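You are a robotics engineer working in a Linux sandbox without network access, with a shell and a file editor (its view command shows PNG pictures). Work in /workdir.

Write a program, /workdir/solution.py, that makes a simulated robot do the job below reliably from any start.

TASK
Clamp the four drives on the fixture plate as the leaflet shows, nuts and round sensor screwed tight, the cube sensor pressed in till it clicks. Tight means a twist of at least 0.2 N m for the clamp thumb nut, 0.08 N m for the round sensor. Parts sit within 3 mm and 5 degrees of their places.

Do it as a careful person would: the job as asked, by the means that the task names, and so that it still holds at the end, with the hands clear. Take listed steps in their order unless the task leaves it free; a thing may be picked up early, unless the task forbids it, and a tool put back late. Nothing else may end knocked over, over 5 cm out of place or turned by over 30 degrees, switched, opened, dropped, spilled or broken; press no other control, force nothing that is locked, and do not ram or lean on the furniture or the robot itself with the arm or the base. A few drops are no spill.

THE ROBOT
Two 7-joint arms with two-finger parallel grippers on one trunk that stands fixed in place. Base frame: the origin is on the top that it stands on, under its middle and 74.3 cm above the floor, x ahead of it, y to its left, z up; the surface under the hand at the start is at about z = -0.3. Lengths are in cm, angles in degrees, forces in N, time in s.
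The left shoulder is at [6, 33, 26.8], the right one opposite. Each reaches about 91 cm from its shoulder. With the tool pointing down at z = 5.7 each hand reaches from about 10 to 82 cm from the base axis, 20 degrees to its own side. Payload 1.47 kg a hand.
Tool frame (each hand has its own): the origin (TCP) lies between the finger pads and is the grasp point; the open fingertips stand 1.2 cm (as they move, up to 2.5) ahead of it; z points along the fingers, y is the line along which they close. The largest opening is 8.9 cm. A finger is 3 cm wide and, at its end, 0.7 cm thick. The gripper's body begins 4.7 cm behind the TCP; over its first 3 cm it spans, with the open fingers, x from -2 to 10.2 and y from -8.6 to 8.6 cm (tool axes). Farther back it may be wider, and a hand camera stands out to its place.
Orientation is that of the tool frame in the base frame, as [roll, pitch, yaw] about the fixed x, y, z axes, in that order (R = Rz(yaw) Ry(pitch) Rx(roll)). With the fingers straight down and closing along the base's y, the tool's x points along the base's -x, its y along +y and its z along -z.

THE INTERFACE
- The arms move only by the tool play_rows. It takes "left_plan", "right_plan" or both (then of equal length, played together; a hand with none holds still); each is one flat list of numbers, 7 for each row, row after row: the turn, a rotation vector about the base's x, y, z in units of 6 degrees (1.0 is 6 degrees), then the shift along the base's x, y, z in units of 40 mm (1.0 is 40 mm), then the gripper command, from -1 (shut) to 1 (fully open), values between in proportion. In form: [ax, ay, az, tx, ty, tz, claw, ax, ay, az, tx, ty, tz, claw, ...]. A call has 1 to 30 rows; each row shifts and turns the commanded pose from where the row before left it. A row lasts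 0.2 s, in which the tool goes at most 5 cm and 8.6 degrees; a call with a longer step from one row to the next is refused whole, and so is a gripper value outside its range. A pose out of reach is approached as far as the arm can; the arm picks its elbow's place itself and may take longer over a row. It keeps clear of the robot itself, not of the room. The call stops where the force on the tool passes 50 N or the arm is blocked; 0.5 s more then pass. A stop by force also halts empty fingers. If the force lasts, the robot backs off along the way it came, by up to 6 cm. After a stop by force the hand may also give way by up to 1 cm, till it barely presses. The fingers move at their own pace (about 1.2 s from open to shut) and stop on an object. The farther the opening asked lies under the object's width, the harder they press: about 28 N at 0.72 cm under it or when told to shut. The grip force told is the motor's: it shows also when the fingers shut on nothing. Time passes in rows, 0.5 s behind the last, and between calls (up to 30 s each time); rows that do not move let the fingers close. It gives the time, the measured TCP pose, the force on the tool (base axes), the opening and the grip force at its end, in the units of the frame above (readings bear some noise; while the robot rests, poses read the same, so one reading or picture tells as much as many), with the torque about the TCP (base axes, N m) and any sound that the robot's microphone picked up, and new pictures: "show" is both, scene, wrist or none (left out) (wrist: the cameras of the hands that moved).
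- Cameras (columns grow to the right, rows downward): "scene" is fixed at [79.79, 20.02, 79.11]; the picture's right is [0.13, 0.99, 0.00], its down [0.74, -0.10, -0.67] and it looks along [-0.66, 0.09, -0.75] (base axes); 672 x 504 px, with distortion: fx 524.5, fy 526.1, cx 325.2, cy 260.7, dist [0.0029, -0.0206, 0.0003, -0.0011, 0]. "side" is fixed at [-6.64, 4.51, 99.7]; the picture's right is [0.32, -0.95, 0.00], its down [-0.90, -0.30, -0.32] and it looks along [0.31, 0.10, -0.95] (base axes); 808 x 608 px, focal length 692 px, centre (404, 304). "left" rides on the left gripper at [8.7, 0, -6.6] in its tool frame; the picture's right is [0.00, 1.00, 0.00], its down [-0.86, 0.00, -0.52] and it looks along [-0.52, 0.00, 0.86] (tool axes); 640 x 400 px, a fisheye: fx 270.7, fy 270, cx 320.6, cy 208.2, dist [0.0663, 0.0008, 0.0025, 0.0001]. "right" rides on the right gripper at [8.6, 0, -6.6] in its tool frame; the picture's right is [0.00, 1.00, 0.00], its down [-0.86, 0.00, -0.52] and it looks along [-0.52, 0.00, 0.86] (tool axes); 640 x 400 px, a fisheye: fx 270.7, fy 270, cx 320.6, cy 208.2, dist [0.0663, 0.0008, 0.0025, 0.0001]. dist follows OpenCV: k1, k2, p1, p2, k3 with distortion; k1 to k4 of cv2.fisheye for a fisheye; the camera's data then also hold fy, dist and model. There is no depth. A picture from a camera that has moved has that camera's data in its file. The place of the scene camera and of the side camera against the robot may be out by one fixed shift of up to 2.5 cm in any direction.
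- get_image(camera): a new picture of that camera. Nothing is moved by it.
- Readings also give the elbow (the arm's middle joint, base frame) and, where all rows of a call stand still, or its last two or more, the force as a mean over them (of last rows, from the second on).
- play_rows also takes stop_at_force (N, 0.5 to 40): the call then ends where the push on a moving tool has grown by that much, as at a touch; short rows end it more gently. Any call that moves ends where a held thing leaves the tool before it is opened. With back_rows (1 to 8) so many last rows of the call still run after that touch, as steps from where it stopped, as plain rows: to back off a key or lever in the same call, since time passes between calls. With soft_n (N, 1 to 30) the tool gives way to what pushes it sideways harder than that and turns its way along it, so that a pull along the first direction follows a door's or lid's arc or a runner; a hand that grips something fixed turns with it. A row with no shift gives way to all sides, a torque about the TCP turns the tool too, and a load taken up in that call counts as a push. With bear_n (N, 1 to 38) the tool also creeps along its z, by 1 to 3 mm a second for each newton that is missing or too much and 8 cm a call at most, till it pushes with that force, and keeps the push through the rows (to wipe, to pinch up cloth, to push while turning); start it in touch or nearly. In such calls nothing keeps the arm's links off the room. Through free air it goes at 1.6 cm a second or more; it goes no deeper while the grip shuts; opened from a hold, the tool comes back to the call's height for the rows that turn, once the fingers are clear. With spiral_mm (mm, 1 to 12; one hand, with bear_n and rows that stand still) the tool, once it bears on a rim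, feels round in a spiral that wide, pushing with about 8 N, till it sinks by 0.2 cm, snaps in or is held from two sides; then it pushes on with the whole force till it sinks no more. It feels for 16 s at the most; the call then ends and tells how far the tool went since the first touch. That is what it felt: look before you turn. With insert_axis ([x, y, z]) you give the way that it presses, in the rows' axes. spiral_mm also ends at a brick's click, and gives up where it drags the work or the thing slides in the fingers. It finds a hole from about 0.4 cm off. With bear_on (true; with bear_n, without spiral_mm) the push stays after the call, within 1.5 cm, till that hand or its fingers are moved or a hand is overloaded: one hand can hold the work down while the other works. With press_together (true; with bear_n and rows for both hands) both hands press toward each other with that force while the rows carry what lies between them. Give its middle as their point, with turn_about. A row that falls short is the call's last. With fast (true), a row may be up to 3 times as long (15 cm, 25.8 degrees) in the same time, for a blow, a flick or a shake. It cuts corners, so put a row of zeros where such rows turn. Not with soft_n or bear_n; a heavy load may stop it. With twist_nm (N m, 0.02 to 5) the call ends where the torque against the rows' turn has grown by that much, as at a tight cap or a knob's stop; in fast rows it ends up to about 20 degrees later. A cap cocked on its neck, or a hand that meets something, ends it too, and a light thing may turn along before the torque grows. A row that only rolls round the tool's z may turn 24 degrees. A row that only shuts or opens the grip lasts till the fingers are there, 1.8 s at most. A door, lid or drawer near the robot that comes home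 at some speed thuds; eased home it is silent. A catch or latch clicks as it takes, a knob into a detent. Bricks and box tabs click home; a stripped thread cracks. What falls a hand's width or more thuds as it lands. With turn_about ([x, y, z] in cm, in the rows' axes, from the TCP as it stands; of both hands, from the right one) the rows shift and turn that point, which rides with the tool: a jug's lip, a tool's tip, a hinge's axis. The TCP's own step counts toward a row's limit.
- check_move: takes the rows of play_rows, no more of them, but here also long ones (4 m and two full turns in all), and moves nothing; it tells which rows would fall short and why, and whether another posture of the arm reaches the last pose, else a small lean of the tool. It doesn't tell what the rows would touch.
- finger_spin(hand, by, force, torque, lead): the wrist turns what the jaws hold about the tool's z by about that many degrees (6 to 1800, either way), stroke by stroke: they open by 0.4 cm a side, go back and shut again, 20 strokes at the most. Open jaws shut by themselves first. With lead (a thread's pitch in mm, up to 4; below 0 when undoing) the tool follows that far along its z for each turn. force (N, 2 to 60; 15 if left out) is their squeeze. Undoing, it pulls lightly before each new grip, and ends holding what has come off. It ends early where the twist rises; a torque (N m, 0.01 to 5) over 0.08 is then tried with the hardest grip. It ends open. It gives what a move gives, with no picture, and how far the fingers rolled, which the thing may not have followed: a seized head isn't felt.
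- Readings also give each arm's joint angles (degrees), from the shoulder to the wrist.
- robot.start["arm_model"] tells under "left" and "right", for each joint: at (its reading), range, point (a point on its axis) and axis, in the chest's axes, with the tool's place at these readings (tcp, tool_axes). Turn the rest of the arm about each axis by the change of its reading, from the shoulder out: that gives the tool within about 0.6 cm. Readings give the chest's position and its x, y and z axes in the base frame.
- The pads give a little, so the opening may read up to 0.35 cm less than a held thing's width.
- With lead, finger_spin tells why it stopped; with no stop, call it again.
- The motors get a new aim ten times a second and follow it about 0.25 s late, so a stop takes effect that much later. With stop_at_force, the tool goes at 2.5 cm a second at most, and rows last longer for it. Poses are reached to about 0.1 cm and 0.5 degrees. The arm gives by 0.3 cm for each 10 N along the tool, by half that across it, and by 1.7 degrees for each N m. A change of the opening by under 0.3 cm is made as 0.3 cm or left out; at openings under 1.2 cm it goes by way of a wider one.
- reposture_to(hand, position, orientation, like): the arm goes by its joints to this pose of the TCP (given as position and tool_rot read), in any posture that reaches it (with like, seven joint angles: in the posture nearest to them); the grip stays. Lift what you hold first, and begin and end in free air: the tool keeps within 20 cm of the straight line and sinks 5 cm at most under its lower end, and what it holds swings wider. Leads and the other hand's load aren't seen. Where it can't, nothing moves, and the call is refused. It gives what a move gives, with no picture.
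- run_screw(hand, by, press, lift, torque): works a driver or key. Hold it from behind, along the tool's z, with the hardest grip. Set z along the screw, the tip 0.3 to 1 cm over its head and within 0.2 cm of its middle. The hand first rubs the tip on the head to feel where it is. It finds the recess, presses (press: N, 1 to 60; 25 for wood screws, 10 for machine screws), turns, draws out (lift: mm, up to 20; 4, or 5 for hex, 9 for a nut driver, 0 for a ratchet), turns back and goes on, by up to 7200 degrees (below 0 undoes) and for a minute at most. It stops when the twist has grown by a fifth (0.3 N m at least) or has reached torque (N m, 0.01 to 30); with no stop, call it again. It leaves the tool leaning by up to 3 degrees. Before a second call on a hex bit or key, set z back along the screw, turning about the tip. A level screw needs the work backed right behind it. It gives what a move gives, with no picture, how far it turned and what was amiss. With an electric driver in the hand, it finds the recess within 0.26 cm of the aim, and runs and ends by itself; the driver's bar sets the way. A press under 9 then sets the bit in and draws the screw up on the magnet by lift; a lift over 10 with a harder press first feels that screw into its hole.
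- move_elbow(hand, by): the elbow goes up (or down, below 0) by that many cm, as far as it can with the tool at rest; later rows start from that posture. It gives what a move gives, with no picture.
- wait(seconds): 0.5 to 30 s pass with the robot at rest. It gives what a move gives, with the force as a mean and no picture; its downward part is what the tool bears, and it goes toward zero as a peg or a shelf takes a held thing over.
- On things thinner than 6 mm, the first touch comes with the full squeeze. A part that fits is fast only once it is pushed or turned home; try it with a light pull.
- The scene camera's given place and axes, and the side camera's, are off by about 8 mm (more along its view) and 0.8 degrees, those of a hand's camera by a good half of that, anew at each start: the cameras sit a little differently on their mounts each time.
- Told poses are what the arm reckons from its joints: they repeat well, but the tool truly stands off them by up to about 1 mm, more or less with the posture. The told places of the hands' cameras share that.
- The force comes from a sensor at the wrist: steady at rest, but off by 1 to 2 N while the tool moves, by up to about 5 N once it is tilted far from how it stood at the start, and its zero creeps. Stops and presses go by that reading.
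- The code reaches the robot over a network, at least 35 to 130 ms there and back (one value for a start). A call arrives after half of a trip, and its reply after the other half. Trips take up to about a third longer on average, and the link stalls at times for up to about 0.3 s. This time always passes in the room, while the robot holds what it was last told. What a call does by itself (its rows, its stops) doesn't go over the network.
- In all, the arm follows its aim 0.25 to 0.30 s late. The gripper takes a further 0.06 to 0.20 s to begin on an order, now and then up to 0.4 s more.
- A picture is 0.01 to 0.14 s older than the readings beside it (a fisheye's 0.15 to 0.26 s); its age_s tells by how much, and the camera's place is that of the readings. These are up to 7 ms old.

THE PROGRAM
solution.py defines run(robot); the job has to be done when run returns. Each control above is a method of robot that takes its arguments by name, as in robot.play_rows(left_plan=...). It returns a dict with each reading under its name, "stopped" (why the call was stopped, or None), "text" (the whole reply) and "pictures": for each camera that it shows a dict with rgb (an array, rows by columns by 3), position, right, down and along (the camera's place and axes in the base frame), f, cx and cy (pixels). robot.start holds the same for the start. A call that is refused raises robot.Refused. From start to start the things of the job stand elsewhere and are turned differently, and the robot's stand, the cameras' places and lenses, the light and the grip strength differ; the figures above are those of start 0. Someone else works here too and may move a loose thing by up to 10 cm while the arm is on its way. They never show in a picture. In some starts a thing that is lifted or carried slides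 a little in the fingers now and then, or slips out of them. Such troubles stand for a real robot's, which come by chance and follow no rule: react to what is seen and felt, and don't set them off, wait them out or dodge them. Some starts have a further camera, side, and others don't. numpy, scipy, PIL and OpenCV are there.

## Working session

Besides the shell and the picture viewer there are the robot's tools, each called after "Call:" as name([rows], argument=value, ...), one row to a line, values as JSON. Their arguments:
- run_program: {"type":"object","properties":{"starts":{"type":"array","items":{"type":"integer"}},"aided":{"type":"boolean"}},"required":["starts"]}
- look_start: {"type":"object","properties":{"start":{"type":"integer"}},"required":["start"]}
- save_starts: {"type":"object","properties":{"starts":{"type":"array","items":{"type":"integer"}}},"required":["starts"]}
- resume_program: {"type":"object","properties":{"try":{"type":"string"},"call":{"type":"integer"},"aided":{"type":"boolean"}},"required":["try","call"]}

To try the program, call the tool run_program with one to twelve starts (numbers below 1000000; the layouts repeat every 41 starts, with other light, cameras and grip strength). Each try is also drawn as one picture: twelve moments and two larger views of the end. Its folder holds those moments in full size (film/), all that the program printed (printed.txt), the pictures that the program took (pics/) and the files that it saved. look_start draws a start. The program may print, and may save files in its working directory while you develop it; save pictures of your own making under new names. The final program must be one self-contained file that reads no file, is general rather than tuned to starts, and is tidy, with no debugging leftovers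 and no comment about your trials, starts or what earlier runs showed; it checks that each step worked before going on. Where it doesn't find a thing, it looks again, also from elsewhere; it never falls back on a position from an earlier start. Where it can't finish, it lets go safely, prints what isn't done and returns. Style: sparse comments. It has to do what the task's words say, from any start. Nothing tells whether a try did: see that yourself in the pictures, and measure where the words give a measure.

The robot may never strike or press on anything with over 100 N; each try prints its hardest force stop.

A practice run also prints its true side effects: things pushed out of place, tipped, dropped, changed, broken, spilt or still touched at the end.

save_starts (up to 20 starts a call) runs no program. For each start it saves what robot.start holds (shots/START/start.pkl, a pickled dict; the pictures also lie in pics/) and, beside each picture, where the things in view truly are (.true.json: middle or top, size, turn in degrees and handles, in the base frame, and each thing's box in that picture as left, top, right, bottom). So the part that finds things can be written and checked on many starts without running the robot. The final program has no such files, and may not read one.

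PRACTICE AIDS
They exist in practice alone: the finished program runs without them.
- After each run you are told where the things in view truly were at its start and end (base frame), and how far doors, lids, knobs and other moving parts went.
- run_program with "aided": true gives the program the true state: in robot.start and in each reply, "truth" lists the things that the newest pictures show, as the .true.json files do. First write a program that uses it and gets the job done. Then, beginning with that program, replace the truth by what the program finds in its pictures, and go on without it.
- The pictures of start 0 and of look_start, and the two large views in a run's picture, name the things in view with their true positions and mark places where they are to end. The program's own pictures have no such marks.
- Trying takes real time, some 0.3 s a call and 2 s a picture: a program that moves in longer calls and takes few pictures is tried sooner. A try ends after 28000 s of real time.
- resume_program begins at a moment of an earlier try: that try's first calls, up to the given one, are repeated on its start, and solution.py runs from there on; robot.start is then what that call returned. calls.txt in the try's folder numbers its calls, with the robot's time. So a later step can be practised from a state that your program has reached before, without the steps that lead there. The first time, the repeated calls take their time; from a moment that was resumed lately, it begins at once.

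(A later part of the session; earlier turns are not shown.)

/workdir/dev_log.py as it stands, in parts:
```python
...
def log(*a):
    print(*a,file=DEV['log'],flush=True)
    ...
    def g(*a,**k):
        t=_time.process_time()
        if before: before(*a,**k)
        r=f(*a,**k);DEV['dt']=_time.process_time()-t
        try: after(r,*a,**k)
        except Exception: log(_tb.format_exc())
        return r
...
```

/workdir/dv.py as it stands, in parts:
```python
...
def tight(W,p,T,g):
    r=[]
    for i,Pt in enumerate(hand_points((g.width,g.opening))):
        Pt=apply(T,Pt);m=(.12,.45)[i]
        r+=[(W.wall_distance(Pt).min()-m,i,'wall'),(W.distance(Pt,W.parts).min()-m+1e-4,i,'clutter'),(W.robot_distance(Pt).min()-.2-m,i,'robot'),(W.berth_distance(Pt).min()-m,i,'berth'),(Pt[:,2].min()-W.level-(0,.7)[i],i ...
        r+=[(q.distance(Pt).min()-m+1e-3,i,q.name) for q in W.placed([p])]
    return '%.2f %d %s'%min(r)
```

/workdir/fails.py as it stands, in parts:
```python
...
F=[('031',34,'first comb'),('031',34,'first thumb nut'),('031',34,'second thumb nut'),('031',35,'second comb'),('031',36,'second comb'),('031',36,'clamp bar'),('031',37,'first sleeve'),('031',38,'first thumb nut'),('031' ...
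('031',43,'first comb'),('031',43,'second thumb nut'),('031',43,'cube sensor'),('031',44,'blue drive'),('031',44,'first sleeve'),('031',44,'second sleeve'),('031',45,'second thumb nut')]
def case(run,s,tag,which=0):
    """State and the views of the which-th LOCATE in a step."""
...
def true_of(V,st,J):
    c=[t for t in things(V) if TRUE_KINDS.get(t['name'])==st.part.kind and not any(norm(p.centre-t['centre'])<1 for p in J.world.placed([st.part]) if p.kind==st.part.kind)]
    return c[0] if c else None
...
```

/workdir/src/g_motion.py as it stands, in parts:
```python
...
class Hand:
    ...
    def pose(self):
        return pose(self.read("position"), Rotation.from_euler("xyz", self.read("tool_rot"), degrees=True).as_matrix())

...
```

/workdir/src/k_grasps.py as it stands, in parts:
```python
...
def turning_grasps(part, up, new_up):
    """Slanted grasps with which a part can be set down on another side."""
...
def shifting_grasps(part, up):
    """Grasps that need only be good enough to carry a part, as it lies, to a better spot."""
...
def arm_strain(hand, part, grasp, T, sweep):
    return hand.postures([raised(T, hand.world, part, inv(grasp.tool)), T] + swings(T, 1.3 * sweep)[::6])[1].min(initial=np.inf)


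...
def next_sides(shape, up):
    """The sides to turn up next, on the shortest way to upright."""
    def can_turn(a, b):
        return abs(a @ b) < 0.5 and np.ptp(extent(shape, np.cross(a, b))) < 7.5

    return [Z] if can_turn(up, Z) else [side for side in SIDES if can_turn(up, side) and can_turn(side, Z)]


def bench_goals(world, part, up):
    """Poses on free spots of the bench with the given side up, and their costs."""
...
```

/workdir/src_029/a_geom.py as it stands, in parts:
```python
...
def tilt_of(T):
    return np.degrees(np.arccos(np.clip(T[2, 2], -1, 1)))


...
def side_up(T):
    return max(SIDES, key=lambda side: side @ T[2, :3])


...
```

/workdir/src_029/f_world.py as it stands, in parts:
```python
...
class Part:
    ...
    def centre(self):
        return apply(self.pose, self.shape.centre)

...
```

View /workdir/v/a.png

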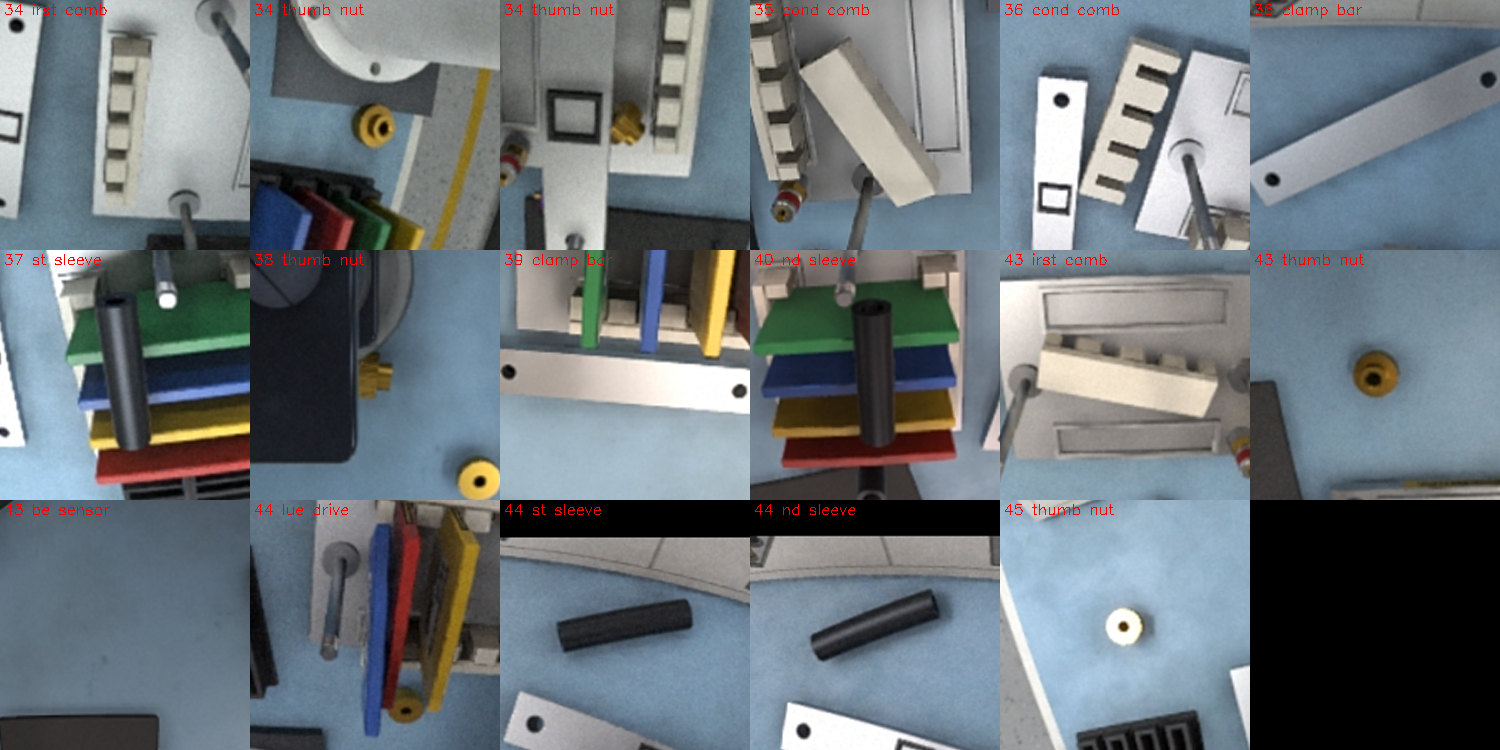

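```bash
cd /workdir && cat > ls.sh <<'E'
#!/bin/bash
# ls.sh RUN START "step" PATTERN N WIDTH
awk -v s="STEP $3" 'index($0,"STEP ")==1{on=index($0,s)==1} on' runs/$1_start$2/log.txt | grep -E "${4:-DROP|PLAN|LOCATED|TROUBLE|DONE|find}" | sed -E 's/ T\[[^]]*\]//; s/play_r/p/; s/stop_at_force: //; s/^ +//; s/(first|second) (thumb )?//; s/stopped: .*touch.*/TOUCH/; s/ +/ /g' | head -${5:-14} | cut -c1-${6:-150}
E
chmod +x ls.sh; ./ls.sh 031 43 "second thumb" "DROP|PLAN|LOCATED|TROUBLE|DONE|offered" 22; echo; ./ls.sh 031 45 "first thumb" "" 12; ./ls.sh 031 45 "second thumb" "" 8; grep "s .*nut" runs/031_start45/log.txt | head -2; sed -n '150,186p' src/c_*.py
```

```text
PLAN nut sweep 30 ('left', 'cost 0.0', 'open 3.86', 'seat', array([29.68, 16.21, 9.63])) 1s
DROP nut rise [16.36 21.43 7.69]
TROUBLE the nut slipped out of the fingers
LOCATED nut [14.91 17.81 0.25] off[ 0.01 0.01 -0.05] yaw42.7 tilt179.9/180
PLAN nut sweep 30 ('left', 'cost 0.0', 'open 3.86', 'bench', array([43.2 , 19.45, 0.66])) 3s
TROUBLE the fingers did not close on the nut
LOCATED nut [12.95 15.79 0.26] -
PLAN nut sweep 30 ('left', 'cost 0.5', 'open 3.86', 'bench', array([17.62, -5.53, 0.66])) 1s
TROUBLE the left arm finds no way to [18. -5. 16.]
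offered [0.05 0.05 0.06]
LOCATED nut [13. 15.82 0.27] off[-0. 0.02 -0.03] yaw49.1 tilt179.8/180
PLAN nut sweep 30 ('right', 'cost 1.5', 'open 3.86', 'bench', array([ 16.8 , -11.05, 0.66])) 2s
TROUBLE the nut slipped out of the fingers
LOCATED nut [12.27 16.16 0.29] -
PLAN nut sweep 30 ('right', 'cost 0.0', 'open 3.86', 'bench', array([16.8 , -5.05, 0.66])) 2s
TROUBLE the fingers did not close on the nut
LOCATED nut [11.5 17.13 0.26] off[-0. -0.07 -0.04] yaw-31.7 tilt179.9/180
PLAN nut sweep 30 ('right', 'cost 0.0', 'open 3.86', 'bench', array([16.8 , -5.05, 0.66])) 2s
TROUBLE the nut slipped out of the fingers
LOCATED nut [10.63 17.82 0.24] off[ 0.03 -0.08 -0.06] yaw-47.5 tilt179.3/180
PLAN nut sweep 30 ('right', 'cost 0.5', 'open 3.86', 'bench', array([16.8 , -5.05, 0.66])) 4s
TROUBLE the fingers did not close on the nut

PLAN nut sweep 30 ('right', 'cost 0.0', 'open 3.86', 'seat', array([32.62, 17.87, 9.5 ])) 0s
DONE nut [0.09 0.14 0. ]
find nut False ([0.45, 0.45, 0.41], [0.11, 0.06, 0.05, 0.08, 0.09, 0.0, 0.01, 0.03, 0.0, 0.04]) s0.27 3s
TROUBLE the nut is not to be seen
find nut False ([0.48, 0.47, 0.39], [0.12, 0.09, 0.08, 0.09]) s0.27 2s
TROUBLE the nut is not to be seen
find nut False ([0.47, 0.46, 0.4], [0.12, 0.08, 0.1, 0.09, 0.0]) s0.28 2s
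TROUBLE the nut is not to be seen
find nut False ([0.45, 0.44, 0.39], [0.13, 0.08, 0.1, 0.09, 0.03]) s0.28 3s
TROUBLE the nut is not to be seen
  s first thumb nut [13.05  4.81  0.16] off[-0.05  0.01 -0.04] yaw-63.8 tilt0.0/0
  s second thumb nut None -
    for side in (-1, 1):
        tooth = np.array([(4.32, SLOT_FLOOR), (5.3, SLOT_FLOOR), (5.3, 3), (4.56, 3), (4.32, 2.75)])
        solids.append(rail(1, -0.25, 1, tooth * [side, 1], "cream"))
    return Shape(solids, 0.2)


def bar_shape():
    top = BAR_THICKNESS
    wall = rail(0, -1.13, 1.13, [(0.83, top + 0.02), (1.13, top + 0.02), (1.13, CLIP_TOP), (0.83, CLIP_TOP)], "dark")
    return Shape([block(-8.6, 8.6, -1.5, 1.5, top - 0.03, top, "pale", "top"),
                  block(-8.6, 8.6, -1.5, 1.5, 0.03, top - 0.03, "steel", ""), block(-8.6, 8.6, -1.5, 1.5, 0, 0.03, "pale", "")]
                 + [rod(0.5, *face, "hole", "top", (x, 0)) for x in (-STUD_X, STUD_X) for face in ((top, top + 0.005), (0, -0.005))]
                 + [wall.moved(turn(Z, yaw)) for yaw in (0, 90, 180, 270)], 0.2,
                 [((0, 0, top / 2), (8.6, 1.5, top / 2), False), ((0, 0, CLIP_TOP / 2), (1.13, 1.13, CLIP_TOP / 2), False)])


def drive_shape(paint):
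    return Shape([block(-0.34, 0.34, -5, 5, 0, 7, paint), block(-0.348, -0.34, -2.8, 2.8, 1.7, 5, "label", ""),
                  block(-0.22, 0.22, 5, 5.008, 0.8, 5.2, "hole", "")], 0.25)


SHAPES = {
    "plate": plate_shape(),
    "comb": comb_shape(),
    "bar": bar_shape(),
    "sleeve": Shape([rod(0.9, 0, SLEEVE_LENGTH, "black"), rod(0.5, -0.005, SLEEVE_LENGTH + 0.005, "hole")],
                    0.15, is_round=True),
    "nut": Shape([rod(0.8, 0, 0.7, "brass"), rod(1.33, 0.7, 1.9, "brass"), rod(0.44, -0.005, 1.905, "hole")],
                 0.12, is_round=True),
    "round": Shape([rod(0.93, 0, 0.8, "olive", sides=6), rod(0.8, 0.8, 2.5, "steel"), rod(0.81, 1.25, 2.15, "maroon"),
                    Solid(rod(0.8, 2.5, 2.6, "steel").low, rod(0.7, 2.5, 2.6, "steel").high, "steel", "top"),
                    rod(0.28, 2.6, 3.1, "olive", sides=16)], 0.1, is_round=True),
    "cube": Shape([block(-0.785, 0.785, -0.785, 0.785, 0, 1.585, "purple"), rod(0.26, 1.6, 2.2, "olive", sides=16)], 0.1),
    "board": Shape([block(-5, 5, -9, 9, 0, BOARD_TOP, "dark")], 0.4,
                   [((0, 0, BOARD_TOP / 2), (5, 9, BOARD_TOP / 2), False)] + [((*p, 1.1), (0.4, 0.4, 1.1), True) for p in PEGS]),
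    "rack": Shape([block(-5.5, 5.5, -6, 6, 0, RACK_FLOOR, "dark"), block(-4.75, 4.75, -5.5, 5.5, RACK_FLOOR, 2.4, "dark", "")],
                  0.4, [((0, 0, 0.3), (5.5, 6, 0.3), False), ((0, 0, 1.2), (4.75, 5.5, 1.2), False)]),
```

```bash
cd /workdir && cat > t58.py <<'E'
from fails import *
for k in map(int,sys.argv[1:]):
    J,W,st,V=case(*F[k],-1);p=st.part;t=true_of(V,st,J)
    print(F[k][1:],t and (t['centre'],t['tilt']),'believed',None if p.pose is None else (p.centre.round(1),round(tilt_of(p.pose))))
    if p.pose is None: continue
    up=side_up(p.pose)
    for name,gs in [('turn',[g for s in next_sides(p.shape,up) for g in turning_grasps(p,up,s)]),('shift',list(shifting_grasps(p,up)))]:
        r=sorted([(tight(W,p,p.pose@g.tool,g),g) for g in gs],key=lambda s:-float(s[0].split()[0]))
        print('  ',name,[a for a,g in r[:3]],'reach',sum(np.isfinite(arm_strain(h,p,g,p.pose@g.tool,0)) for a,g in r if float(a.split()[0])>0 for h in J.hands))
    print('   goals',len(bench_goals(W,p,up)),[len(bench_goals(W,p,s)) for s in next_sides(p.shape,up)])
E
OMP_NUM_THREADS=1 python3 t58.py 1 2 3 4 7 10 12; ./ls.sh 031 34 "first comb" "DROP|PLAN|LOCATED|TROUBLE|find" 9; ./ls.sh 031 43 "cube" "DROP|PLAN|LOCATED|TROUBLE|touch" 12 130; grep -h "drive 2 0.1 " runs/031*/log.txt | awk '{print $NF}' | sed 's/.*\///' | sort -n | uniq -c | tr '\n' ' '
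```

```text
(34, 'first thumb nut') ([15.1, 34.0, 0.8], 180) believed (array([15.1, 33.9,  0.8]), 179)
   turn ['-0.79 1 red drive', '-0.79 1 blue drive', '-0.94 1 rack'] reach 0
   shift ['-0.76 1 red drive', '-0.76 1 yellow drive', '-0.76 1 yellow drive'] reach 0
   goals 96 [96, 96, 96, 96]
(34, 'second thumb nut') ([28.7, 7.2, 2.4], 90) believed (array([28.7,  7.2,  2.5]), 91)
   turn ['-0.77 1 clamp bar', '-0.89 1 clamp bar', '-0.99 1 clamp bar'] reach 0
   shift ['-0.58 1 clamp bar', '-0.58 1 clamp bar', '-0.75 0 second sleeve'] reach 0
   goals 96 [96]
(35, 'second comb') ([20.5, 19.8, 2.1], 94) believed (array([17.5, 23.3, -0.7]), 179)
   turn ['-1.53 0 table', '-1.53 0 table', '-1.53 0 table'] reach 0
   shift ['-0.79 0 fixture plate', '-0.79 0 fixture plate', '-0.80 0 fixture plate'] reach 0
   goals 54 [96, 96]
(36, 'second comb') ([36.9, 9.2, 0.1], 90) believed (array([36.8,  9.1,  0.1]), 89)
   turn ['-0.40 0 fixture plate', '-0.45 0 fixture plate', '-0.51 0 fixture plate'] reach 0
   shift ['-0.08 0 clamp bar', '-0.08 0 clamp bar', '-0.09 0 clamp bar'] reach 0
   goals 56 [96, 96]
(38, 'first thumb nut') ([5.9, 3.3, 0.3], 90) believed (array([5.9, 3.3, 0.4]), 90)
   turn ['-4.90 1 robot', '-4.98 1 robot', '-4.99 1 robot'] reach 0
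   shift ['-0.61 0 robot', '-0.61 0 robot', '-0.61 0 robot'] reach 0
   goals 96 [96]
(43, 'first comb') ([30.3, 24.1, 1.9], 79) believed None
(43, 'cube sensor') None believed (array([42.1,  8.3,  0.2]), 91)
   turn ['0.37 0 table', '0.35 0 table', '0.34 0 table'] reach 6
   shift ['0.82 0 table', '0.81 0 table', '0.81 0 table'] reach 182
   goals 96 [96]
PLAN comb sweep 0 ('right', 'cost 0.0', 'open 3.20', 'seat', array([22.24, 12.21, 1.14])) 0s
DROP comb way [31.75 11.66 13.87]
TROUBLE the comb slipped out of the fingers
find comb False ([0.56, 0.55, 0.55], [0.09, 0.11, 0.09, 0.09, 0.08, 0.08, 0.09, 0.1, 0.15, 0.1]) s0.17 7s
find comb False ([0.62, 0.59, 0.59], [0.14, 0.14, 0.14, 0.2, 0.16, 0.27, 0.36, 0.05, 0.05]) s0.35 11s
TROUBLE the comb is not to be seen
find comb False ([0.56, 0.54, 0.54], [0.26, 0.26, 0.07, 0.08, 0.15, 0.08, 0.09, 0.15, 0.18, 0.08, 0.09, 0.16, 0.16]) s0.27 7s
find comb False ([0.63, 0.6, 0.59], [0.14, 0.18, 0.2, 0.06, 0.05, 0.15, 0.14]) s0.21 10s
TROUBLE the comb is not to be seen
PLAN cube sensor sweep 0 ('right', 'cost 2.0', 'open 2.47', 'bench', array([41.45, 7.45, 0.12])) 1s
TROUBLE the cube sensor is no longer where it was
LOCATED cube sensor [28.22 10.06 0.74] -
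PLAN cube sensor sweep 0 ('left', 'cost 2.8', 'open 2.47', 'bench', array([41.45, 7.45, 0.12])) 27s
DROP cube sensor way [38.6 7.91 14.1 ]
TROUBLE the cube sensor slipped out of the fingers
LOCATED cube sensor [40.34 8.28 0.2 ] -
PLAN cube sensor sweep 0 ('left', 'cost 0.0', 'open 2.47', 'bench', array([42. , 7.3 , 0.12])) 1s
PLAN cube sensor sweep 0 ('left', 'cost 0.0', 'open 2.77', 'bench', array([42. , 8.4 , -0.67])) 4s
TROUBLE something is in the way of the cube sensor
LOCATED cube sensor [42.05 8.32 0.19] -
PLAN cube sensor sweep 0 ('right', 'cost 0.0', 'open 2.77', 'bench', array([42. , 8.4 , -0.67])) 3s
     23 0       2 90       2 180 
```

```bash
cd /workdir && ls && ls src && wc -l src/* && cat mk.sh build.py ed.py
```

```text
__pycache__
ba0.py
base0.py
build.py
cams1.pkl
dev_log.py
dev_truth.py
dv.py
e2.py
ed.py
exp_arm.py
exp_drag.py
exp_drop.py
exp_flip.py
exp_nut.py
fails.py
lb.sh
lc.sh
lg.sh
ls.sh
m2.py
m3.py
meas.py
mk.sh
mont.py
mounts.pkl
mv.py
pics
plot_lay.py
resume.py
runs
sh.py
shots
solution.py
src
src_016
src_022
src_024
src_029
start0
t1.py
t10.py
t11.py
t12.py
t13.py
t14.py
t15.py
t16.py
t17.py
t18.py
t19.py
t2.py
t20.py
t21.py
t22.py
t23.py
t24.py
t25.py
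t26.py
t27.py
t28.py
t29.py
t3.py
t30.py
t31.py
t32.py
t33.py
t34.py
t35.py
t36.py
t37.py
t37b.py
t38.py
t39.py
t4.py
t40.py
t41.py
t42.py
t43.py
t44.py
t45.py
t46.py
t47.py
t48.py
t49.py
t5.py
t50.py
t51.py
t52.py
t53.py
t54.py
t55.py
t56.py
t57.py
t58.py
t6.py
t7.py
t8.py
t9.py
tr.py
v
x1.py
x2.py
x3.py
x4.py
x5.py
x6.py
a_geom.py
b_arm.py
c_shapes.py
d_vision.py
f_world.py
g_motion.py
h_finding.py
k_grasps.py
m_looking.py
n_job.py
    99 src/a_geom.py
   110 src/b_arm.py
   246 src/c_shapes.py
   322 src/d_vision.py
   136 src/f_world.py
   269 src/g_motion.py
   214 src/h_finding.py
   244 src/k_grasps.py
   208 src/m_looking.py
   330 src/n_job.py
  2178 total
#!/bin/bash
# dev build
head -2 dev_truth.py > /tmp/dev_kinds.py
python3 build.py src/[a-z]_*.py /tmp/dev_kinds.py dev_log.py "$@" && python3 -m py_compile solution.py
import sys,glob
files=sys.argv[1:] or sorted(glob.glob('src/[a-z]_*.py'))
out=''
for f in files:
    t=''.join(l for l in open(f) if '#dev' not in l or (sys.argv[1:] and 'import' not in l))
    out+=t.strip('\n')+'\n\n\n'
open('solution.py','w').write(out.rstrip('\n')+'\n')
def sub(p,a,b):
    import glob
    p=glob.glob(f'src/{p}_*.py')[0] if len(p)==1 else p
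    s=open(p).read();assert s.count(a)==1,(p,a,s.count(a));open(p,'w').write(s.replace(a,b))
def cut(p,a,z,b):
    import glob
    p=glob.glob(f'src/{p}_*.py')[0] if len(p)==1 else p
    s=open(p).read();assert s.count(a)==1,(p,a,s.count(a));i=s.index(a);j=s.index(z,i) if z else len(s);open(p,'w').write(s[:i]+b+s[j:])
```

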